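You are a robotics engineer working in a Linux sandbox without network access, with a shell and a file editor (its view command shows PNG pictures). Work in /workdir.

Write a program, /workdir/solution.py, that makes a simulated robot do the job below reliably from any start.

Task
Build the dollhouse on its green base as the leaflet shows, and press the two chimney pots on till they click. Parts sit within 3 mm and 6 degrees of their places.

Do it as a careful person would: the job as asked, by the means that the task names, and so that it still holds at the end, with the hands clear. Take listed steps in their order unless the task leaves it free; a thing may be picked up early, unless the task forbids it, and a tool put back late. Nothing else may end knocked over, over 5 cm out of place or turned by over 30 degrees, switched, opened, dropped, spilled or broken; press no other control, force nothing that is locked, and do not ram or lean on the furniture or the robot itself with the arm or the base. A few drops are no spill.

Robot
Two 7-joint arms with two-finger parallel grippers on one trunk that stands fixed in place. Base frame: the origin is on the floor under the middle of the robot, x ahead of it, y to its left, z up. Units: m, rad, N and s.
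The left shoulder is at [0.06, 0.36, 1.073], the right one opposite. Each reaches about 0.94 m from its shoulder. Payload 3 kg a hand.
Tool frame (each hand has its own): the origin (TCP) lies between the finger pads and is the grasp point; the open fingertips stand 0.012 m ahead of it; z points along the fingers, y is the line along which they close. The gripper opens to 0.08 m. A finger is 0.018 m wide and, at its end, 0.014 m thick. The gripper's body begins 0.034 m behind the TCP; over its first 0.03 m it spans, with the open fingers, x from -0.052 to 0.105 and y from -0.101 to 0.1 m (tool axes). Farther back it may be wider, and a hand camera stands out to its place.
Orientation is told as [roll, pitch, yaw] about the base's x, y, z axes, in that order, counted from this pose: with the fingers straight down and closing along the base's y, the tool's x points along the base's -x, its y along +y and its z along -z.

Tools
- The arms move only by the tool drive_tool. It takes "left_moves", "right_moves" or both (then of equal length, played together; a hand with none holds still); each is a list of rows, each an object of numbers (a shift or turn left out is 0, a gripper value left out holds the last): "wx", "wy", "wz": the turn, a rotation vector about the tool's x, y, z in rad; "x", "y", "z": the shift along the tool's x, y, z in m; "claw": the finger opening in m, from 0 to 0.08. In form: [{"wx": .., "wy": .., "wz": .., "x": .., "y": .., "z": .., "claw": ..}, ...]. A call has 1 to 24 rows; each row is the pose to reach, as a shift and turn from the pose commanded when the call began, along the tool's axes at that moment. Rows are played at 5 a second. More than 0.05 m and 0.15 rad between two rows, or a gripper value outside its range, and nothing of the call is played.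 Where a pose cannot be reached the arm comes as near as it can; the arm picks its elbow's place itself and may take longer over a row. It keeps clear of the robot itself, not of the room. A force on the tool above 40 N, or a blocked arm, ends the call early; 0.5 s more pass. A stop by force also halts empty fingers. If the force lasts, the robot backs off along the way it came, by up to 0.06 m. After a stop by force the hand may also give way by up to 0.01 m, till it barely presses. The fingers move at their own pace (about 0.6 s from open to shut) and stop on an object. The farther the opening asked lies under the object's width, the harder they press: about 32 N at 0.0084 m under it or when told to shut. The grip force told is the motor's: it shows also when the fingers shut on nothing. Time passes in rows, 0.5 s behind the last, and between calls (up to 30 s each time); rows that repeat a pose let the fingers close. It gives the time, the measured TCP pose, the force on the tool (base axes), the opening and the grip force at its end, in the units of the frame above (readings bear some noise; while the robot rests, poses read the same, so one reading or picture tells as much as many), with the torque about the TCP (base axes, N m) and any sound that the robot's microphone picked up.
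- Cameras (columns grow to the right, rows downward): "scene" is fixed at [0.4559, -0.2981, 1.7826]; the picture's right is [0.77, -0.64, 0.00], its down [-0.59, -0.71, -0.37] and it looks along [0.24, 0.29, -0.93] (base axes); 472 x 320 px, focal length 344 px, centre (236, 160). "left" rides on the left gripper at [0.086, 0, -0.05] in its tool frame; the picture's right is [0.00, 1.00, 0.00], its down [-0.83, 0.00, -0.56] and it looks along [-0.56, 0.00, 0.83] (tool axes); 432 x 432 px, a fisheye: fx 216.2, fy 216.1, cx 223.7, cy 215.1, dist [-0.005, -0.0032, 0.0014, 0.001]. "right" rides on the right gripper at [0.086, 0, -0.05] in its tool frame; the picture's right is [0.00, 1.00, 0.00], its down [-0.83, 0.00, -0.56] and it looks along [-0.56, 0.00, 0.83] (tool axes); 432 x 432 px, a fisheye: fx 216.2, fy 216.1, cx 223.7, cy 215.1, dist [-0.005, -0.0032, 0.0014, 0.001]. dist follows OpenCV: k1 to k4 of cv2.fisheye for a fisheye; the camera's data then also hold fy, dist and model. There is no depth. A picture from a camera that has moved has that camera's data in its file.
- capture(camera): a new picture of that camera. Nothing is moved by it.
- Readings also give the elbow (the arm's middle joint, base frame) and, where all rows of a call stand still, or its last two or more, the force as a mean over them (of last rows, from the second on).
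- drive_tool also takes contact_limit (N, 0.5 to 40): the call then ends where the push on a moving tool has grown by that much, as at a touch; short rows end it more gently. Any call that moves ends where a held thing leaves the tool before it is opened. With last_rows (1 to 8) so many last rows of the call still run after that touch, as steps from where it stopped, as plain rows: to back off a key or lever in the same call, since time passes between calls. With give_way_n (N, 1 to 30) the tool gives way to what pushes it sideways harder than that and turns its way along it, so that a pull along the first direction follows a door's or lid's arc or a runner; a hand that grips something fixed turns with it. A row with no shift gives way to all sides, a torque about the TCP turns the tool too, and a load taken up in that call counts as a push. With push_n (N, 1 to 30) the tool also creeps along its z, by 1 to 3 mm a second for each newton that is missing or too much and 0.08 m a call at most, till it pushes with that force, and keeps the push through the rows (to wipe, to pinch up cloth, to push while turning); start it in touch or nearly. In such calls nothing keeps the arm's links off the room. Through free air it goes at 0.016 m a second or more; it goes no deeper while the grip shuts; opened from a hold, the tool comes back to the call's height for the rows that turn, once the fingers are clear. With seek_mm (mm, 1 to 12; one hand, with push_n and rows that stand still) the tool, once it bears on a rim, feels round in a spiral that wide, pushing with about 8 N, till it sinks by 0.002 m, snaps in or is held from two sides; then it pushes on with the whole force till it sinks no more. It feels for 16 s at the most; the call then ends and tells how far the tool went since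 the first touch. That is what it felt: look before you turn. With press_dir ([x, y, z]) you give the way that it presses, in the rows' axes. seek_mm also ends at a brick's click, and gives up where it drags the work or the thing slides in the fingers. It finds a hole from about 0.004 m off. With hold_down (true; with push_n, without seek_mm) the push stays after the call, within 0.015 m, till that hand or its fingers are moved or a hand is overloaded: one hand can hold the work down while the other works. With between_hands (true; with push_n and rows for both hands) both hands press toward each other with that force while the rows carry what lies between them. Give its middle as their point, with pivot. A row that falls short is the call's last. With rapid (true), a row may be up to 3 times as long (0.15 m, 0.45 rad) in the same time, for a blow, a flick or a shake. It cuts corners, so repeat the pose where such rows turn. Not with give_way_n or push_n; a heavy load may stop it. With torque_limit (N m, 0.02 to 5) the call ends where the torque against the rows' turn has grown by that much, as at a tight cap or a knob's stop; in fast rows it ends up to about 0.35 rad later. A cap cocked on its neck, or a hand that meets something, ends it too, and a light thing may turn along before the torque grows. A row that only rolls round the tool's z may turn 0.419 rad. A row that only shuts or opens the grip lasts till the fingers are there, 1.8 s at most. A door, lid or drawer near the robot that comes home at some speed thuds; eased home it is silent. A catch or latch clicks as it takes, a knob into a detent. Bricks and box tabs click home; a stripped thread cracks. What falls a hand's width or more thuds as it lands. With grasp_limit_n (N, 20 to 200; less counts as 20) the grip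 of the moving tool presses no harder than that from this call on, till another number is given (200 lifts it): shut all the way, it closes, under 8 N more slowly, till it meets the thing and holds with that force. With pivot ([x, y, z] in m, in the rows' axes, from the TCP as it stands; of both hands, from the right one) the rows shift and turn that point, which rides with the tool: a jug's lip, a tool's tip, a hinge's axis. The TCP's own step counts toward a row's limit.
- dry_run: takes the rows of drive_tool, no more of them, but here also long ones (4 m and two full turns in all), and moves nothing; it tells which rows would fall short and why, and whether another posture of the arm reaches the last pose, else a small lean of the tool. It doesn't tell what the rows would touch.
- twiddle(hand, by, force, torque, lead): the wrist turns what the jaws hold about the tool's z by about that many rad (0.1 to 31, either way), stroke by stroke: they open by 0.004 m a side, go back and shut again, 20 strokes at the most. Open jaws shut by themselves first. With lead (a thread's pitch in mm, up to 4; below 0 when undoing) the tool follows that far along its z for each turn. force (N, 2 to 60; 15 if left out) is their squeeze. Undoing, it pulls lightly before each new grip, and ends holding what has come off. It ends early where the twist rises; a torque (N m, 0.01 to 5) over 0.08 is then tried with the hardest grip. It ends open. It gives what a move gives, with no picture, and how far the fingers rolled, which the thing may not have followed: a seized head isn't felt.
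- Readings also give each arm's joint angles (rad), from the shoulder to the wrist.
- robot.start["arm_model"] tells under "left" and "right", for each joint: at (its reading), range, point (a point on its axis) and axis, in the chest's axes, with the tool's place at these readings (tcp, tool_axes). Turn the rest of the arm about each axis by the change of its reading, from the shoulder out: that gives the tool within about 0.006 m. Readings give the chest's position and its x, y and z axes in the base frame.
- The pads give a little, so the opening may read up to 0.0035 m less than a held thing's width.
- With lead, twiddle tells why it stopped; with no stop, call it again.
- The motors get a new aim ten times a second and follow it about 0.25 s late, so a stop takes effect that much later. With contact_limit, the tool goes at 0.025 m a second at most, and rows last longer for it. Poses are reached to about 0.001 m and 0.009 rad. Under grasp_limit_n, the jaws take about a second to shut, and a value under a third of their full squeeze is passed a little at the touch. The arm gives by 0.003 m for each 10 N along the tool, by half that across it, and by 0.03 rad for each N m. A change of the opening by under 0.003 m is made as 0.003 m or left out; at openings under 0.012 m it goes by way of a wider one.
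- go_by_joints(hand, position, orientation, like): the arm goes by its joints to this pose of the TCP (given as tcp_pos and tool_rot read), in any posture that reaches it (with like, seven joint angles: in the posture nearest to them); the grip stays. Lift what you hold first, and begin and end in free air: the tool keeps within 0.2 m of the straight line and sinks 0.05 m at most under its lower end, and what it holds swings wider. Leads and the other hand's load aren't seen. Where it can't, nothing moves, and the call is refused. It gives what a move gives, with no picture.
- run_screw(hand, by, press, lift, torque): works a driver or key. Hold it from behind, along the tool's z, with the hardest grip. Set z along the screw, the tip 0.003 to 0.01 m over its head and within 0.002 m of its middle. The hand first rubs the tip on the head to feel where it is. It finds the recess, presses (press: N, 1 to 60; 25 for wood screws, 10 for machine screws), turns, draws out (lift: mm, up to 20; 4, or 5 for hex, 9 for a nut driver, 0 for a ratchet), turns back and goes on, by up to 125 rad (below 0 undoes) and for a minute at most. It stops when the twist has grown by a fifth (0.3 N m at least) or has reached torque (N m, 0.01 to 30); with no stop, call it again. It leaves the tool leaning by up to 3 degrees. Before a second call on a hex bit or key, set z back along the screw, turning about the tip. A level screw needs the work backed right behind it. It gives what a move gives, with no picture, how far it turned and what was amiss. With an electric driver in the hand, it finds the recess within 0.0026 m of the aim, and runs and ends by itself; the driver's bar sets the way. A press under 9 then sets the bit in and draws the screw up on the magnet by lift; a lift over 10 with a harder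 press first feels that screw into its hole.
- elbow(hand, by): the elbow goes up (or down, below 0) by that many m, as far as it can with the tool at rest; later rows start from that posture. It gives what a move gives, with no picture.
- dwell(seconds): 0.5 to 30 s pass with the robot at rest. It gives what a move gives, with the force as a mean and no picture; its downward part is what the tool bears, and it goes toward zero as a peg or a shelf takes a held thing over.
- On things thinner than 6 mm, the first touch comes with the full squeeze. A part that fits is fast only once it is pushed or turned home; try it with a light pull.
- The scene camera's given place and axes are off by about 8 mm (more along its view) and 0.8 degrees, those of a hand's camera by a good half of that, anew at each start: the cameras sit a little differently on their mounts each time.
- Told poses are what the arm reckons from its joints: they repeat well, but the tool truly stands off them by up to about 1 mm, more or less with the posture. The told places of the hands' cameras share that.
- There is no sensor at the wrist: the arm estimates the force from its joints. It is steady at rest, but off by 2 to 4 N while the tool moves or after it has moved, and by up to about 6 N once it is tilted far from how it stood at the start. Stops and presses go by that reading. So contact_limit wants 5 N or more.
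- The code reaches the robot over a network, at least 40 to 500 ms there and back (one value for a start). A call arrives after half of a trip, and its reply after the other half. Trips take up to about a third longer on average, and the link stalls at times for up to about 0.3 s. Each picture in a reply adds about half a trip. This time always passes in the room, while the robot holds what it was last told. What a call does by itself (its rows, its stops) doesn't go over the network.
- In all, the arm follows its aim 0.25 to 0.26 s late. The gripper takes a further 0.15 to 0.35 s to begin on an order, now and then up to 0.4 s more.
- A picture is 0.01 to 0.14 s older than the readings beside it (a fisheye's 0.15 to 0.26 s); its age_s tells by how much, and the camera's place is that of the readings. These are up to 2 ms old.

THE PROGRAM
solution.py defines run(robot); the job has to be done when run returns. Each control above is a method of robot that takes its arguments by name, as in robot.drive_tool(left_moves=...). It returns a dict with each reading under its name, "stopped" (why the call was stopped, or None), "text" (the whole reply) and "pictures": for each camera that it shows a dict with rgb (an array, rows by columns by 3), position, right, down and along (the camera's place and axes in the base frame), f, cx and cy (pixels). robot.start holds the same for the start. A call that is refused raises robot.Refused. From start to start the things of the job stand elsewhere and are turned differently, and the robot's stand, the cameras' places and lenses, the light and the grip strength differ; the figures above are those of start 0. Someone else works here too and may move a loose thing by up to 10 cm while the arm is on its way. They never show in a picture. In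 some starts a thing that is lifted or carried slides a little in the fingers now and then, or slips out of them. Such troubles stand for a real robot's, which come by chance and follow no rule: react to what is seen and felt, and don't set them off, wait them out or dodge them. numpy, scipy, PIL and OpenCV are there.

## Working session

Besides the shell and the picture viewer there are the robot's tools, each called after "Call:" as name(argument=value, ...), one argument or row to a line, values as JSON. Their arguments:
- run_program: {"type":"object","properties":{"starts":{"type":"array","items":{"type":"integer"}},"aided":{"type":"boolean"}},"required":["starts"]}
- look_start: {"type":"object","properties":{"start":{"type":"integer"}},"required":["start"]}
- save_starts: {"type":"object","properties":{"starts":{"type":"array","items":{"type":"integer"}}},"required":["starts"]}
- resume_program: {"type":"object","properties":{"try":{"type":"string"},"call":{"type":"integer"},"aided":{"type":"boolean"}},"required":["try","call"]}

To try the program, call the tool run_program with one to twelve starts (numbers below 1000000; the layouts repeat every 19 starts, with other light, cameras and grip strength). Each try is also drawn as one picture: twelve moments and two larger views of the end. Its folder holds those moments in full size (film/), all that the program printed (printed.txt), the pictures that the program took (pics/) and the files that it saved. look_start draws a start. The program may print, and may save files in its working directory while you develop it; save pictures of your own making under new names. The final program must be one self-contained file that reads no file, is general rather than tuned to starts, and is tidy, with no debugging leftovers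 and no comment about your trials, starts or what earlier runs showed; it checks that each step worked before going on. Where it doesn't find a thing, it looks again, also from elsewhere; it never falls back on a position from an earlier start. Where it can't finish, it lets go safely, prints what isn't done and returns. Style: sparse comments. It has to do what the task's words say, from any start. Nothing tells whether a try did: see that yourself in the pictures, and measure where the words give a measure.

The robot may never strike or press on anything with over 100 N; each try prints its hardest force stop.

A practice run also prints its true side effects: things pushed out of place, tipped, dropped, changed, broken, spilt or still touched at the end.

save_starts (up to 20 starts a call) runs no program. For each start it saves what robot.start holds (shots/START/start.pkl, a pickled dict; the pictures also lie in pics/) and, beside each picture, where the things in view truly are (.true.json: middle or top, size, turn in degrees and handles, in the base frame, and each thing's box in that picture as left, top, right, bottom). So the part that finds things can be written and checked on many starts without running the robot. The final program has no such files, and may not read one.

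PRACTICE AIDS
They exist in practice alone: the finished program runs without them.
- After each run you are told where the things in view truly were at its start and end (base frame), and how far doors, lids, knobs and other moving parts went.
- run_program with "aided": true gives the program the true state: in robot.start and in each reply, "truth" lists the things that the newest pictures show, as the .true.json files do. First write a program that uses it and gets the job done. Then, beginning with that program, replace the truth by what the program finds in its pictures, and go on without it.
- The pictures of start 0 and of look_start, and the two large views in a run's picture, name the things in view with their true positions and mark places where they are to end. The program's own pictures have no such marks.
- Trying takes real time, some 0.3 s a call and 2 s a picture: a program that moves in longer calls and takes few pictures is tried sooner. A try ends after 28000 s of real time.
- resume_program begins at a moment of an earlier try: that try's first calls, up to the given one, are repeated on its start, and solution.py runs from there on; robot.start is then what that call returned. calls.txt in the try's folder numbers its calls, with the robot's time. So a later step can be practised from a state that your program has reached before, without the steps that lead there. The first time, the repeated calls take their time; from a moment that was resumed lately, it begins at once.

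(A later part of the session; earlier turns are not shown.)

```bash
cd /workdir; cat src/g_task.py
```

```text
# ---------------------------------------------------------------- building

SURVEY = [((0.60, 0.41), np.pi, 0), ((0.60, 0.25), np.pi, 0), ((0.58, 0.06), np.pi - 0.3, 0), ((0.70, 0.18), np.pi / 2, 0),
          ((0.74, 0.03), -0.3, 0.36), ((0.79, 0.23), 0, 0.4), ((0.80, 0.41), 0, 0.4)]
AROUND = [((0.05, 0), (0, 0.11), (-0.12, 0), (0, -0.11)), ((0.1, -0.16), (-0.1, -0.16), (-0.1, 0.16), (0.1, 0.16))]
SLIDES = np.array([1, 0, 1, 0, 1, 0])
NEW_HOLD, KNOWN_HOLD = (0.0015, 0.0005, 0.001, 0.004, 0.012, 0.005), (0.0004, 0.0005, 0.0003, 0.004, 0.002, 0.005)
SLID_HOLD = (0.006, 0.0005, 0.006, 0.004, 0.2, 0.005)
PROBES = 1.4 * MM * np.array([(0, 0), (0, 0), (0, 1), (0, -1), (1, 0), (-1, 0), (0, 2), (0, -2),
                              (1, 1), (-1, -1), (1, -1), (-1, 1), (2, 0), (-2, 0)])


def mm(x, y, z):
    return frame(np.array([x, y, z]) * MM)


def misfit(body, T):
    """How far the body's corners are from where pose T would put them."""
    return norm(apply(body.T, body.shape.corners) - apply(T, body.shape.corners), axis=1).max()


def between_pads(T):
    """What is left of a deviation in the tool's frame once the pads have centred the part."""
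    return twisted(np.eye(4), twist_between(np.eye(4), T) * SLIDES)


def backed(T, by):
    return T @ frame((0, 0, -by))


class Step:
    """One of the parts goes to a seat on the base. It slides in by entry and is let go early by so much (mm)."""

    def __init__(self, arm, parts, seat, entry=8, early=0):
        self.arm, self.parts, self.seat = arm, parts, mm(*seat)
        self.entry, self.early = entry * MM, early * MM

    def free_parts(self):
        free = [part for part in self.parts if part.seated is self] or [part for part in self.parts if not part.seated]
        return [part for part in free if part.stray] or free


class Builder:
    def __init__(self, robot):
        self.robot = robot
        self.left, self.right = self.arms = left, right = Arm(robot, 'left'), Arm(robot, 'right')
        self.scene = scene = Scene()
        self.base, self.shaken = scene.base, False
        near, middle, far = ([window] for window in scene.windows)
        ground = [Step(left, [scene.door_wall], (0, 46, 18)), Step(left, [scene.door], (-48, 46, 28), 64, 17),
                  Step(left, near, (48, 46, 48), 44, 17)]
        upper = [Step(left, [scene.window_wall], (0, 46, 97)), Step(left, far, (-48, 46, 127), 44, 17),
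                 Step(left, middle, (48, 46, 127), 44, 17)]
        self.steps = [Step(right, [scene.stairs], (27, -2, 18))]
        for z, back in ((18, ground), (97, upper)):
            self.steps += back + [Step(left, scene.side_walls, (x, -4, z)) for x in (91, -91)]
            self.steps += [Step(left, scene.inner_walls, (0, -4, z)), Step(right, scene.floors, (0, 0, z + 70), 7)]
        self.steps += [Step(right, [scene.roof], (0, -4, 176))] + [Step(right, scene.pots, (x, -4, 233.3), 10) for x in (-68, 68)]

    def other(self, arm):
        return self.left if arm is self.right else self.right

    def build(self):
        if resume(self): self.survey = lambda: None  # DEV
        self.survey()
        while self.steps:
            checkpoint(self)  # DEV
            step = self.steps[0]
            if step.parts[0].shape is DOOR_WALL and self.will_bar(self.scene.windows[0]):
                self.set_aside(self.scene.windows[0], 18)
            if step.early and not step.parts[0].stray and self.choose(step)[2] is NO_PLAN:
                self.set_aside(step.parts[0], 18 if step.seat[2, 3] < 0.097 else 97)
            self.carry_out(step)
            self.steps.pop(0)
            self.inspect()
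        for arm in self.arms:
            self.park(arm)

    def carry_out(self, step):
        for _ in range(14):
            try:
                arm = self.fetch(step)
                if arm and self.place(step, arm):
                    return
            except Dropped as drop:
                if self.recover(step, *drop.args):
                    return
            except Unreachable:
                note('  UNREACHABLE')  # DEV
                continue
        raise Trouble(f'the {step.parts[0].name} could not be set')

    def inspect(self):
        """After a mishap, looks the house over and sets again what has been knocked askew."""
        while self.shaken:
            self.shaken, top = False, max(middle_of(b)[2] for b in self.scene.group(self.base))
            spot = np.r_[self.base.T[:2, 3], top]
            review(self.look_around(spot, AROUND[0]), self.scene, [spot])
            for part in [b for b in self.scene.world if b.seated and b.stray]:
                self.carry_out(part.seated)

    def will_bar(self, window):
        """Whether the door wall, once it stands, will keep the hand from a window in the rack."""
        house = [Body('', step.parts[0].shape, self.base.T @ step.seat) for step in self.steps[:2]]
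        return min(gap(apply(window.T @ grasp.pose, PALM), house) for grasp in grasps_for(WINDOW)[4:9]) < 6 * MM

    def set_aside(self, part, level):
        """Stands a door or window in the empty room, where the hand can take it at any lean."""
        self.carry_out(Step(self.left, [part], (-48, -20, level + 4), 0))

    def lay_down(self, arm):
        """Lays the load on a clear top, or else where it was taken from."""
        part, goal = arm.load, plan_rest(arm, arm.load, self.scene.world)
        if goal is None:
            goal = frame(apply(part.rest, part.shape.middle) - middle_of(part) + arm.T[:3, 3] - 0.05 * UP, arm.T[:3, :3])
        note('  LAY DOWN', goal[:3, 3].round(3), goal[:3, 2].round(2))  # DEV
        self.park(self.other(arm))
        self.travel(arm, shifted(goal, (self.clear_height(arm, goal) - goal[2, 3]) * UP))
        arm.creep(shifted(goal, -3 * MM * UP))
        arm.let_go()
        part.set_loose()
        arm.rise(0.05, speed=0.05)

    def start_over(self, arm):
        part = arm.load
        self.lay_down(arm)
        self.search(part, middle_of(part))

    def give_up(self):
        for arm in self.arms:
            with contextlib.suppress(Trouble, Dropped, self.robot.Refused):
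                if arm.load:
                    self.lay_down(arm)
            arm.load = None
        for arm in self.arms:
            with contextlib.suppress(Trouble, self.robot.Refused):
                arm.rise(0.03, speed=0.05)
                self.park(arm)

    # ---- getting about

    def clear_height(self, arm, T):
        """The TCP's height at which hand and load, turned as in pose T, pass over all that is near."""
        points, margin = apply(T, HULL), 0.032 if arm.load else 0.022
        if arm.load:
            points = np.vstack([points, apply(T @ inv(arm.T) @ arm.load.T, arm.load.shape.points)])
        lift = TABLE + 0.105 - points[:, 2].min()
        for body in self.scene.world:
            corners = apply(body.T, body.shape.corners)
            near = ((points > corners.min(0) - 0.035) & (points < corners.max(0) + 0.035))[:, :2].all(1)
            if body is not arm.load and near.any():
                lift = max(lift, corners[:, 2].max() + margin - points[near, 2].min())
        return T[2, 3] + lift

    def hover(self, arm, pose):
        return shifted(pose, np.clip(self.clear_height(arm, pose) - pose[2, 3], 0.05, 0.11) * UP)

    def route(self, arm, goal):
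        """Straight up, across no higher than need be, and straight down."""
        way = [arm.T] + arm.path([frame((*goal[:2, 3], arm.T[2, 3]), goal[:3, :3])], 0.17)
        need = np.pad([self.clear_height(arm, T) for T in way], 1, 'edge')
        need = np.maximum.reduce([need[:-2], need[1:-1], need[2:], np.linspace(arm.T[2, 3], goal[2, 3], len(way))])
        way = [shifted(T, (z - T[2, 3]) * UP) for T, z in zip(way, filled(need))]
        return way[:1] + way + way[-1:] + [goal]

    def travel(self, arm, goal, claw=None):
        for k in range(3):
            arrived = arm.move(*self.route(arm, goal), claw=claw, rest=2)
            if not arrived and not arm.short:
                raise Trouble(f'the {arm.side} hand met something on its way')
            if arrived and (k or not arm.is_wound()):
                return
            arm.unwind()
        raise Unreachable(f'the {arm.side} hand cannot reach its place')

    def park(self, arm):
        goal = frame((0.62 if arm.load else 0.48, 0.40 * arm.sign, 1.0), hand_axes(0.6 * arm.sign))
        if norm(arm.T[:3, 3] - goal[:3, 3]) > 0.02:
            self.travel(arm, goal)

    # ---- looking

    def survey(self):
        views = []
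        for aside in ((0, 0, 0), (0.02, 0.07, -0.04)):
            for arm in self.arms:
                self.park(self.other(arm))
                for (x, y), heading, lean in SURVEY:
                    heading, eye = heading * arm.sign, np.add((x, y, 1.03), aside) * [1, arm.sign, 1]
                    self.travel(arm, arm.viewpoint(eye, heading, lean * np.array([np.cos(heading), np.sin(heading)])), 0.08)
                    views.append(arm.look())
                    record('survey', views[-1], self)  # DEV
                balance(arm, [view for view in views if view.arm is arm])
            missing = self.scene.read_survey(views)
            if not missing:
                return
        raise Trouble('not found: ' + ', '.join(missing))

    def observe(self, arm, body, hold=KNOWN_HOLD, least=0.42):
        """Fits a thing, and the hand's load, to a new picture; gives the view if the thing is still there."""
        view, world = arm.look(), self.scene.world + [self.other(arm).body()]
        record('pre ' + body.name, view, self)  # DEV
        DEV['txt'] = []  # DEV
        for holder in self.arms:
            if holder.load and (holder is arm or holder.load is body):
                self.fit_load(holder, view, hold)
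        before, free = body.T, Free(body, body.spread) if body.stray else Free(body, SETTLED, levelled(body))
        share, _ = support(fit([view], [free], world, (5, 2.5, 1.3), self.scene.marks(body)))
        there = share > least and misfit(body, before) < 6 * MM
        DEV['txt'] = ['see', body.name, '%.2f/%d' % (share, _), fmt(twist_between(before, body.T))] + DEV['txt']  # DEV
        if not there:
            body.T = before
        elif body.stray and body.shape is WINDOW:
            find_top(view, body, world)
        record('post', view, self)  # DEV
        note(*DEV['txt'])  # DEV
        return view if there else None

    def fit_load(self, arm, view, spread):
        """Follows the load in the fingers, also where it has slid down or swung."""
        hold, world = arm.hold, self.scene.world + [self.other(view.arm).body()]
        known = arm.T @ between_pads(hold.local)
        share, _ = support(fit([view], [Free(hold, spread, known)], world, (5, 2.5, 1.3), [arm.load]))
        DEV['txt'] += ['held %.2f/%d' % (share, _), fmt(twist_between(np.eye(4), arm.hold.local))]  # DEV
        if share < (0.5 if spread is KNOWN_HOLD else 1 if arm.load.stray else 0.66):
            steady, sure = hold.T, arm.load.stray and spread is NEW_HOLD
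            seeds = [shifted(known, -down * UP) @ frame(R=rot((0, swing, 0)))
                     for down in np.arange(0, 0.026, 0.006) for swing in (0, -0.25, 0.25, -0.5, 0.5)]
            seeds += [known @ frame((x, 0, 0), rot((0, swing, 0))) for x in (-0.007, 0, 0.007) for swing in (-0.13, 0.13)] * sure
            if best_fit([view], Free(hold, SLID_HOLD), seeds, world, (8, 4, 2, 1.3), [arm.load]) < share + (0.05 if sure else 0.11):
                hold.T = steady
            else: DEV['txt'] += ['SLID %.2f/%d' % support(fit([view], [Free(hold, SLID_HOLD)], world, (1.3,), [arm.load])), fmt(twist_between(np.eye(4), arm.hold.local))]  # DEV

    def look_around(self, spot, offsets):
        """Pictures of a spot from above, set off along and across the nearer free arm."""
        arm = min(self.arms, key=lambda a: norm(spot - a.shoulder) + bool(a.load))
        self.park(self.other(arm))
        out, views = unit((spot - arm.shoulder) * [1, 1, 0]), []
        for along, across in offsets:
            goal = outlook(arm, spot, spot + along * out + across * np.cross(UP, out) + 0.22 * UP)
            with contextlib.suppress(Unreachable):
                self.travel(arm, shifted(goal, max(self.clear_height(arm, goal) - goal[2, 3], 0) * UP), 0.08)
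            views.append(arm.look())
            record('around', views[-1], self)  # DEV
        return views

    def search(self, body, spot):
        """Looks for a thing that has been moved or has fallen: twice about the spot, then to its sides."""
        is_part, views = any(body in step.parts for step in self.steps), []
        sides = [np.array([np.mean(WORK_AREA[0]), np.clip(spot[1] + s * 0.24, -0.5, 0.4), TABLE + 0.05]) for s in SIDES]
        for centre, offsets in [(spot, AROUND[0]), (spot, AROUND[1])] + [(side, AROUND[0]) for side in sides]:
            views = views * (centre is spot) + self.look_around(centre, offsets)
            area = [(v - 0.22, v + 0.22) for v in centre[:2]]
            if not (body.stray or body.carrier) and self.scene.find(body, views, area, least=0.55):
                note('  found', body.name, 'moved by', np.round((body.T[:2, 3] - spot[:2]) / MM))  # DEV
                return
            if is_part and self.locate(body, views, centre):
                return
        raise Trouble(f'the {body.name} is not to be found')

    def locate(self, part, views, spot):
        review(views, self.scene, [spot, middle_of(part)], unknown=part)
        found = track_down(part, views, self.scene, spot[:2])
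        if found:
            part.set_loose()
            review(views, self.scene, [middle_of(part)])
            self.shaken |= norm(middle_of(part) - middle_of(self.base)) < 0.25 or norm(spot - middle_of(self.base)) < 0.25
        return found

    def recover(self, step, arm):
        """Finds a load that has slipped out; True if it has fallen into its seat and sits there."""
        part, arm.load = arm.load, None
        note('DROP', (self.scene.loose + self.scene.riders).index(part), part.name, 'hand', arm.T[:3, 3].round(3), 'rest', apply(part.rest, part.shape.middle).round(3))  # DEV
        fall, seat = middle_of(part), self.base.T @ step.seat
        below = [apply(b.T, b.shape.corners)[:, 2].max() for b in self.scene.world
                 if b is not part and norm(middle_of(b)[:2] - fall[:2]) < b.shape.radius]
        likely = min(part.rest, seat, key=lambda T: norm(T[:2, 3] - fall[:2]))
        part.carrier, part.local, part.stray, part.grooves[:] = None, likely, True, FAINT_GROOVE
        arm.rise(0.04, speed=0.05)
        checkpoint(self, part, np.r_[fall[:2], max([TABLE + 0.03] + below)])  # DEV
        self.search(part, np.r_[fall[:2], max([TABLE + 0.03] + below)])
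        return self.fell_home(step, arm, part)

    def fell_home(self, step, arm, part):
        offs = [twist_between(self.base.T @ step.seat, part.T @ spin) for spin in symmetries(part.shape)]
        in_line = any(norm(off[:2]) < 3 * MM and off[2] < step.entry - 3 * MM and norm(off[3:]) < 0.15 for off in offs)
< truncated lines 287-334 >
...p.pose, grasp.opening, self.other(giver), ends[self.other(giver)]).cost

        return ends, onward

    def drag(self, part):
        """Draws a part clear with the fingertips on top of it; False if there is no way to."""
        world = self.scene.world
        for way, arm in itertools.product(free_ways(self.arms, part, world)[:6], self.arms):
            cost, _, pose = plan_drag(arm, part, way, world)
            if cost < 30:
                break
        else:
            return False
        note('  DRAG', arm.side, (way / MM).round(), 'cost %.1f lean %.0f' % (cost, np.degrees(np.arccos(-pose[2, 2]))), pose[:3, 3].round(3))  # DEV
        self.park(self.other(arm))
        self.travel(arm, self.hover(arm, pose), 0)
        if arm.creep(shifted(pose, 3 * MM * UP)):
            arm.move(pose, shifted(pose, way), speed=0.015, push_n=6, press_dir=(-pose[2, :3]).tolist())
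            note('  dragged', ((arm.T - pose)[:3, 3] / MM).round(), arm.force)  # DEV
        arm.rise(0.05, speed=0.05)
        part.failed_holds, part.drags = [], part.drags + 1
        self.search(part, middle_of(part))
        return True

    def turn_upright(self, arm, ends, onward):
        """Passes the load from hand to hand till one has it as it is to be set; gives that arm."""
        part = arm.load
        for _ in range(10):
            taker = self.other(arm)
            hands = part, arm, inv(part.T) @ arm.T, arm.grasp.opening, taker
            plan = last = plan_handover(*hands, ends[taker])
            if last.cost > 40:
                plan = min(last, plan_handover(*hands, pinches(part.shape, 30, (0, 7)), lambda grasp: onward(taker, grasp)),
                           key=lambda p: p.cost)
            if plan is NO_PLAN:
                break
            if self.hand_over(arm, taker, plan):
                if plan is last:
                    return taker
                arm = taker
        self.start_over(arm)
        return None

    def pick(self, arm, part, plan):
        self.park(self.other(arm))
        root, pose = root_of(part), part.T @ plan.hold
        note('==', part.name, arm.side, 'lean %.0f cost %.1f' % (np.degrees(np.arccos(-pose[2, 2])), plan.cost), *(['w%.0f' % (plan.grasp.width / MM), 'skew', twist_between(plan.grasp.pose, plan.hold)[3:].round(1)] * part.stray))  # DEV
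        part.failed_holds += [plan.hold] * part.stray
        self.travel(arm, self.hover(arm, pose), plan.grasp.opening)
        if not self.observe(arm, root, least=0.3 if part.stray else 0.42):
            self.search(root, middle_of(root))
            return False
        if not near_pose(pose, part.T @ plan.hold, 0.02, 0.5):
            return False
        pose = part.T @ plan.hold
        arm.move(shifted(pose, (arm.T[2, 3] - pose[2, 3] - 0.01) * UP), rest=0)
        arm.creep(pose)
        there = self.observe(arm, root, least=0.25) or part.stray
        if not near_pose(pose, part.T @ plan.hold, 0.02, 0.5):
            arm.rise(0.06, speed=0.05)
            return False
        if there and near_pose(arm.T, pose, 4 * MM, 0.05) and self.grip(arm, part, plan):
            if part.shape in (FLOOR, ROOF) and not part.stray:
                self.scene.world.append(Body('rest', BOARD_REST, part.T))
            part.rest = part.T
            way = way_out(arm, self.scene.world) if part.stray else np.zeros(3)
            if way.any(): note('  WAY OUT', (way / MM).round())  # DEV
            if arm.move(*(shifted(arm.T, by) for by in [2 * MM * UP, way + 3 * MM * UP] * bool(way.any()) + [way + 0.025 * UP]),
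                        speed=0.03, rest=0):
                return True
            arm.creep(pose)
            arm.let_go()
            part.set_loose()
        note('  MISS', bool(there), fmt(twist_between(pose, arm.T)))  # DEV
        arm.set_fingers(plan.grasp.opening)
        arm.rise(0.06, speed=0.05)
        lost = part if there or part.stray else root
        self.search(lost, middle_of(lost))
        return False

    def grip(self, arm, part, plan):
        """Shuts the fingers; if they feel the part's width, the part rides with the hand from then on."""
        arm.set_fingers(0)
        note('  grip %.1f' % (arm.width / MM), fmt(twist_between(arm.T, part.T @ plan.hold)))  # DEV
        if not -3.5 * MM < arm.width - plan.grasp.width < 2 * MM:
            return False
        arm.hold.local = between_pads(inv(arm.T) @ part.T @ plan.hold)
        part.carrier, part.local, part.failed_holds, part.spread = arm.hold, inv(plan.grasp.pose), [], SEATED
        arm.load, arm.grasp, arm.grip_width, arm.clicked = part, plan.grasp, arm.width, False
        return True

    def hand_over(self, giver, taker, plan):
        """The taker gets the giver's load; False if the giver still has it."""
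        part, held = giver.load, inv(giver.load.T) @ giver.T
        note('  HANDOVER to', taker.side, 'cost %.1f' % plan.cost, plan.hold[:3, 3].round(3), plan.hold[:3, 2].round(2))  # DEV

        def way_in(arm, pose):
            return shifted(pose, (0, 0.25 * arm.sign, 0.04)), backed(pose, 0.11), backed(pose, 0.06)

        def seen_as_planned(arm):
            before = part.T
            self.observe(arm, part, NEW_HOLD, 0.3)
            return near_pose(before, part.T, 0.04, 0.8)

        self.travel(giver, frame(MEETING, hand_axes(giver.split(giver.T)[3])))
        for cost, T in meetings(giver, held, taker, plan.hold)[:10]:
            if cost < np.inf and giver.can_follow(T @ held) and giver.move(T @ held, rest=2):
                if not seen_as_planned(giver):
                    return False
                if taker.can_follow(*way_in(taker, part.T @ plan.hold), part.T @ plan.hold):
                    break
        else:
            part.failed_holds.append(plan.hold)
            return False
        near = taker.move(*way_in(taker, part.T @ plan.hold), claw=plan.grasp.opening, speed=0.15, rest=2)
        taken = False
        if near and seen_as_planned(taker):
            taker.creep(backed(part.T @ plan.hold, 0.04), part.T @ plan.hold)
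            if seen_as_planned(taker):
                taken = near_pose(taker.T, part.T @ plan.hold, 5 * MM, 0.12) and self.grip(taker, part, plan)
                part.failed_holds += [plan.hold] * (not taken)
        if taken:
            giver.let_go()
        else:
            taker.set_fingers(plan.grasp.opening)
        leaver = giver if taken else taker
        out, back, close = way_in(leaver, leaver.T)
        leaver.move(close, speed=0.05)
        if taken:
            DEV['txt'] = []  # DEV
            view = giver.look()
            record('given', view, self)  # DEV
            self.fit_load(taker, view, NEW_HOLD)
            note('  given', *DEV['txt'])  # DEV
        leaver.move(back, out, speed=0.1)
        self.park(leaver)
        return taken

    # ---- placing

    def hand_pose(self, arm, seat, offset=(0, 0, 0)):
        """The hand's pose that puts its load at the seat, with an offset in the house's axes."""
        return self.base.T @ frame(offset) @ seat @ inv(arm.hold.local @ arm.load.local)

    def offsets(self, part, seat):
        """Where the part's lower corners are, counted from their seated places in the house's axes."""
        low, high = part.shape.low, part.shape.high
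        corners = [(x, y, low[2]) for x in (low[0], high[0]) for y in (low[1], high[1])]
        return apply(inv(self.base.T) @ part.T, corners) - apply(seat, corners)

    @staticmethod
    def has_slid(arm):
        return not near_pose(arm.hold.local, np.eye(4), 5 * MM, 0.07)

    def can_set(self, arm, seat):
        """Whether a load that may have slid in the fingers can still be set as it is held."""
        goal = self.hand_pose(arm, seat)
        return not self.has_slid(arm) or (stretch(arm, goal) < WRIST_REACH
                                          and hand_gap(arm, goal, arm.grasp.opening, arm.load, self.scene.world) > -MM)

    def place(self, step, arm):
        """Sets the load in its seat and lets go; False if it has not stayed there."""
        part = arm.load
        seat = inv(self.base.T) @ facing(arm, part.shape, self.base.T @ step.seat)
        if not (self.bring(step, arm, seat) and self.insert(step, arm, seat)):
            if self.has_slid(arm):
                part.stray = True
            else:
                self.start_over(arm)
                self.shaken = True
                self.inspect()
            return False
        if part.shape is STAIRS:
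            self.slide_base(arm)
        arm.let_go()
        arm.rise(0.05, speed=0.05, rest=2)
        return self.settle(step, arm, part, seat)

    def settle(self, step, arm, part, seat):
        """Counts a part to the house once it is seen in its seat."""
        part.carrier, part.local, part.stray = self.base, seat, False
        if not self.sits(step, arm, part, seat):
            part.set_loose()
            return not step.entry
        part.seated = step if step.entry else None
        part.local = seat if part.seated else flat(*part.local[:2, 3], seat[2, 3], yaw_of(part.local))
        return True

    def bring(self, step, arm, seat):
        """Brings the load to just above its seat, after a look at both from higher up."""
        shape = arm.load.shape
        aside = np.array([0, -3 * MM * (shape in (SIDE_WALL, INNER_WALL)), 0])
        for _ in range(4):
            goal = self.hand_pose(arm, seat)
            above = max(self.clear_height(arm, goal) - goal[2, 3], step.entry + 0.025)
            vantage = 0.07 * (UP - np.r_[unit(arm.grasp.pose[:2, 0]), 0]) if shape in (FLOOR, ROOF) else above * UP
            self.travel(arm, self.hand_pose(arm, seat, vantage))
            if not self.observe(arm, self.base, NEW_HOLD):
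                self.search(self.base, middle_of(self.base))
                self.park(self.other(arm))
                continue
            if not self.can_set(arm, seat):
                note('  CANNOT SET')  # DEV
                break
            arm.move(self.hand_pose(arm, seat, aside + (above - 0.008) * UP), speed=0.1)
            if arm.creep(self.hand_pose(arm, seat, aside + (step.entry + 9 * MM) * UP)):
                return True
            note('  TOUCH on the way down')  # DEV
        return False

    def insert(self, step, arm, seat):
        part = arm.load
        for k, probe in enumerate(PROBES):
            probe = np.r_[probe, 0]
            if self.align(arm, seat, probe + (step.entry + 3 * MM) * UP, NEW_HOLD if k else KNOWN_HOLD) > 4 * MM:
                note('  NOT ALIGNED')  # DEV
                break
            arm.clicked = False
            arm.move(self.hand_pose(arm, seat, probe + (step.early - 1 * MM) * UP), speed=0.01, contact_limit=8)
            height = self.offsets(part, seat)[:, 2].mean() - step.early
            note('  height %.1f' % (height / MM), arm.force)  # DEV
            if part.shape is POT:
                if height < 7 * MM and self.press(arm, 32):
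                    return True
            elif height < 5 * MM:
                if height > 2.2 * MM:
                    self.press(arm, 14)
                return True
            arm.move(self.hand_pose(arm, seat, probe + (step.entry + 6 * MM) * UP), speed=0.03)
        return False

    def align(self, arm, seat, offset, hold):
        """Steers the load to an offset from its seat by sight; gives how far it is still off."""
        for _ in range(4):
            goal = self.hand_pose(arm, seat, offset)
            arm.move(shifted(goal, 6 * MM * UP), goal, speed=0.03, rest=2)
            self.observe(arm, self.base, hold)
            note('  off', fmt(twist_between(self.base.T @ seat, arm.load.T)))  # DEV
            error, hold = norm((self.offsets(arm.load, seat) - offset)[:, :2], axis=1).max(), KNOWN_HOLD
            if error < 0.7 * MM:
                break
        return error

    def press(self, arm, force):
        """Pushes straight down, harder step by step, and eases off again; True at a click."""
        depth = 0
        while not arm.clicked and arm.force[2] < force and depth < 0.03:
            arm.rise(-3 * MM, speed=0.01)
            depth += 3 * MM
            note('  press', arm.clicked, arm.force)  # DEV
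        if depth > 3 * MM:
            arm.rise(depth - 3 * MM, speed=0.03)
        return arm.clicked

    def slide_base(self, arm):
        """Draws the base by the staircase to where both arms can work on all of the house."""
        hold = inv(self.base.T) @ arm.T
        path = plan_site(self.left, self.right, self.base, [b for b in self.scene.world if b is not arm.load])
        arm.move(*[T @ hold for T in path[2:-1:2] + path[-2:]], speed=0.03)
        note('  slide', len(path), fmt(twist_between(self.base.T, path[-1])), arm.force)  # DEV
        self.base.T = arm.T @ inv(hold)

    def sits(self, step, arm, part, seat):
        """Looks whether a part that was let go is in its seat, and taps it home if it stands proud."""
        world, middle = self.scene.world, frame(part.shape.middle)

        def is_home():
            return near_pose(part.local @ middle, seat @ middle, 2.7 * MM, 0.08)

        view = self.observe(arm, self.base)
        seeds = [self.base.T @ frame(up * UP) @ seat for up in (0, 4 * MM)]
        share = best_fit([view], Free(part, SEATED), seeds, world, (4, 2, 1)) if view else 0
        note('  check %.2f' % share, fmt(twist_between(seat, part.local)))  # DEV
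        if share > 0.5 and is_home():
            return True
        for _ in range(3):
            part.local = seat
            views = self.look_around(middle_of(part), AROUND[0])
            fit(views, [Free(self.base, SETTLED, levelled(self.base))], world, seen=self.scene.marks(self.base))
            share, _ = support(fit(views, [Free(part, SEATED)], world))
            if not (share > 0.6 and is_home() or track_down(part, views, self.scene, middle_of(part)[:2])):
                raise Trouble(f'the {part.name} is not to be seen in its place')
            off = twist_between(seat @ middle, part.local @ middle)
            note('  RECHECK %.2f' % share, fmt(off))  # DEV
            if is_home() or norm(off[:2]) > 4 * MM or norm(off[3:]) > 0.2 or not step.entry:
                return is_home()
            pose = part.T @ arm.grasp.pose
            self.park(self.other(arm))
            self.travel(arm, shifted(pose, 0.05 * UP), 0)
            arm.move(shifted(pose, -off[2] * UP), speed=0.02, contact_limit=15)
            arm.rise(0.04, speed=0.05)
        return False


def run(robot):
    builder = Builder(robot)
    if TEST: return TEST(builder)  # DEV
    try:
        builder.build()
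        print('The dollhouse is built and both pots have clicked.')
    except (Trouble, Dropped, robot.Refused) as trouble:
        note('END', repr(trouble))  # DEV
        builder.give_up()
        print(f'Stopped: {trouble}. Not done:', ', '.join(step.parts[0].name for step in builder.steps))
```

```bash
cd /workdir; sed -n 283,340p src/g_task.py; cat src/f_arm.py
```

```text
    def fell_home(self, step, arm, part):
        offs = [twist_between(self.base.T @ step.seat, part.T @ spin) for spin in symmetries(part.shape)]
        in_line = any(norm(off[:2]) < 3 * MM and off[2] < step.entry - 3 * MM and norm(off[3:]) < 0.15 for off in offs)
        note('  IN LINE' * in_line)  # DEV
        return in_line and (part.shape is not POT or arm.clicked) and self.settle(step, arm, part, step.seat)

    # ---- picking

    def goal_of(self, step):
        return shifted(self.base.T @ step.seat, step.early * UP)

    def choose(self, step):
        """The arm and the part to go on with, and a grasp that serves from there to the seat."""
        options = []
        for k, part in enumerate(step.free_parts()):
            for arm in self.arms if part.stray else [step.arm]:
                plan = plan_grasp(arm, part, self.goal_of(step), self.scene.world)
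                order = 100 * part.T[0, 3] if part.shape is FLOOR else 3 * k
                options.append((plan.cost + order + 5 * (arm is not step.arm), arm, part, plan))
        return min(options, key=lambda o: o[0])[1:]

    def fetch(self, step):
        """Gets a part into a hand that can set it; gives that arm, or None after a miss."""
        for arm in self.arms:
            if arm.load:
                return self.turn_upright(arm, *self.relay(step, arm.load))
        arm, part, plan = self.choose(step)
        if plan.cost < 40 or (plan is not NO_PLAN and not part.stray):
            return arm if self.pick(arm, part, plan) else None
        ends, onward = self.relay(step, part)
        best = (plan.cost - 20, arm, plan)
        for slack in (0, 0.3, 0.55):
            for a in self.arms if best[0] > 35 + 30 * slack else ():
                pinch = plan_pinch(a, part, self.scene.world, slack, lambda grasp: min(onward(a, grasp), 25))
                best = min(best, (pinch.cost, a, pinch), key=lambda option: option[0])
        cost, arm, pinch = best
        if cost > 50 + 25 * part.drags and self.drag(part):
            return None
        if pinch is NO_PLAN:
            raise Trouble(f'no grasp on the {part.name} is in reach')
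        if not self.pick(arm, part, pinch):
            return None
        return arm if pinch is plan else self.turn_upright(arm, ends, onward)

    def relay(self, step, part):
        """Each arm's holds for setting a part, and the cost of passing it on into one of them from a grasp."""
        ends = {arm: endings(arm, part, self.goal_of(step), self.scene.world) for arm in self.arms}

        @functools.lru_cache(None)
        def onward(giver, grasp):
            return plan_handover(part, giver, grasp.pose, grasp.opening, self.other(giver), ends[self.other(giver)]).cost

        return ends, onward

    def drag(self, part):
        """Draws a part clear with the fingertips on top of it; False if there is no way to."""
        world = self.scene.world
# ---------------------------------------------------------------- the arms

class Dropped(Exception):
    pass


def rows_for(start, path, **grip):
    return [dict(zip(('x', 'y', 'z', 'wx', 'wy', 'wz'), twist_between(start, T).tolist()), **grip) for T in path]


class Arm:
    def __init__(self, robot, side):
        self.robot, self.side = robot, side
        self.sign = 1 if side == 'left' else -1
        self.shoulder = np.array([0.06, 0.36 * self.sign, 1.073])
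        self.easy_heading = 1.9 if side == 'left' else -1.6
        self.mount_error, self.tint = np.zeros(6), np.zeros(3)
        self.load, self.grasp, self.hold = None, None, Body('hold', None, carrier=self)
        self.clicked = self.short = False
        self.read(robot.start)
        self.easy_joints = self.joints

    def read(self, reply):
        position, angles, force, self.width, self.joints = (
            reply[f'{self.side}_{name}'] for name in ('tcp_pos', 'tool_rot', 'contact_force', 'width', 'joint angles'))
        self.T = frame(position, Rotation.from_euler('xyz', angles).as_matrix() @ DOWN)
        self.force, self.text = np.array(force), reply.get('text', '')
        self.listen(reply)
        trace(self, reply)  # DEV

    def listen(self, reply):
        sounds = [line for line in reply.get('text', '').splitlines() if line.startswith('heard')]
        self.clicked |= any('snap' in sound or 'click' in sound for sound in sounds)

    def split(self, T):
        """A pose as place, heading and lean."""
        z = T[:3, 2]
        lean = unit(z[:2]) * np.arccos(np.clip(-z[2], -1, 1))
        heading = yaw_of(rot([-lean[1], lean[0], 0]) @ T[:3, :3])
        return np.r_[T[:3, 3], wrap(heading - self.easy_heading) + self.easy_heading, lean]

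    def path(self, goals, speed):
        path, a = [], self.split(self.T)
        for b in map(self.split, goals):
            count = np.ceil(max(norm(b[:3] - a[:3]) / (speed / 5), norm(b[3:] - a[3:]) / min(speed, 0.11), 1))
            path += [within_reach(self, frame(c[:3], hand_axes(c[3], c[4:]))) for c in np.linspace(a, b, int(count) + 1)[1:]]
            a = b
        return path

    def can_follow(self, *goals):
        path = self.path(goals, 0.2)
        rows = rows_for(self.T, path[::-(len(path) // 24 + 1)][::-1])
        reply = self.robot.dry_run(**{f'{self.side}_moves': rows})
        note('  dry', self.side, reply['text'][:150])  # DEV
        return 'would fall short' not in reply['text']

    def move(self, *goals, speed=0.2, claw=None, rest=1, **limits):
        """Goes through the goals in straight lines; False if it was stopped or fell short."""
        path, start, grip = self.path(goals, speed), self.T, {} if claw is None else {'claw': float(claw)}
        path += path[-1:] * rest
        for k in range(0, len(path), 24):
            piece = path[k:k + 24]
            stopped = self.drive(rows_for(start, piece, **grip), **limits)
            start = piece[-1]
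            self.short = not stopped and 'out of reach' in self.text and not near_pose(self.T, start, 4 * MM, 0.04)
            if stopped or self.short:
                return False
        return True

    def drive(self, rows, **limits):
        reply = self.robot.drive_tool(**{f'{self.side}_moves': rows}, **limits)
        self.read(reply)
        if self.load and (self.width < self.grip_width - 4 * MM or 'left the tool' in str(reply['stopped'])):
            raise Dropped(self)
        return reply['stopped']

    def creep(self, *goals):
        """Goes slowly till it touches something; a touch counts once it is felt a second time."""
        return any(self.move(*way, speed=0.025, contact_limit=8) for way in (goals, goals[-1:]))

    def rise(self, by, **options):
        return self.move(shifted(self.T, by * UP), **options)

    def set_fingers(self, opening):
        self.drive([{'claw': float(opening)}] * 4)

    def let_go(self):
        self.load = None
        self.set_fingers(self.grasp.opening)

    def is_wound(self):
        return abs(self.joints[4]) > 2.4 or abs(self.joints[0]) > 2.0

    def unwind(self):
        """Brings the arm back to its usual posture, high above the table."""
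        note('  UNWIND', self.joints)  # DEV
        self.rise(np.clip(1.1 - self.T[2, 3], 0.02, 0.15))
        for x, turn in ((0.6, 0), (0.66, 0), (0.55, 0.9), (0.66, -0.9), (0.6, 0)):
            goal = frame((x, 0.28 * self.sign, 1.1), hand_axes(self.easy_heading / 2 + turn))
            if not self.is_wound() and self.move(goal) and not self.is_wound():
                return
            with contextlib.suppress(self.robot.Refused):
                angles = Rotation.from_matrix(goal[:3, :3] @ DOWN).as_euler('xyz')
                self.read(self.robot.go_by_joints(hand=self.side, position=goal[:3, 3].tolist(),
                                                  orientation=angles.tolist(), like=list(self.easy_joints)))
                note('  BY JOINTS', x, self.joints)  # DEV

    def body(self):
        return Body('hand', hand_shape(self.width), self.T)

    def look(self):
        reply = self.robot.capture(camera=self.side)
        self.listen(reply)
        trace(self, reply)  # DEV
        return View(reply['pictures'][self.side], self, self.body())

    def viewpoint(self, eye, heading, lean=(0, 0)):
        R = hand_axes(heading, lean)
        return frame(eye - R @ MOUNT[:3, 3], R)
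```

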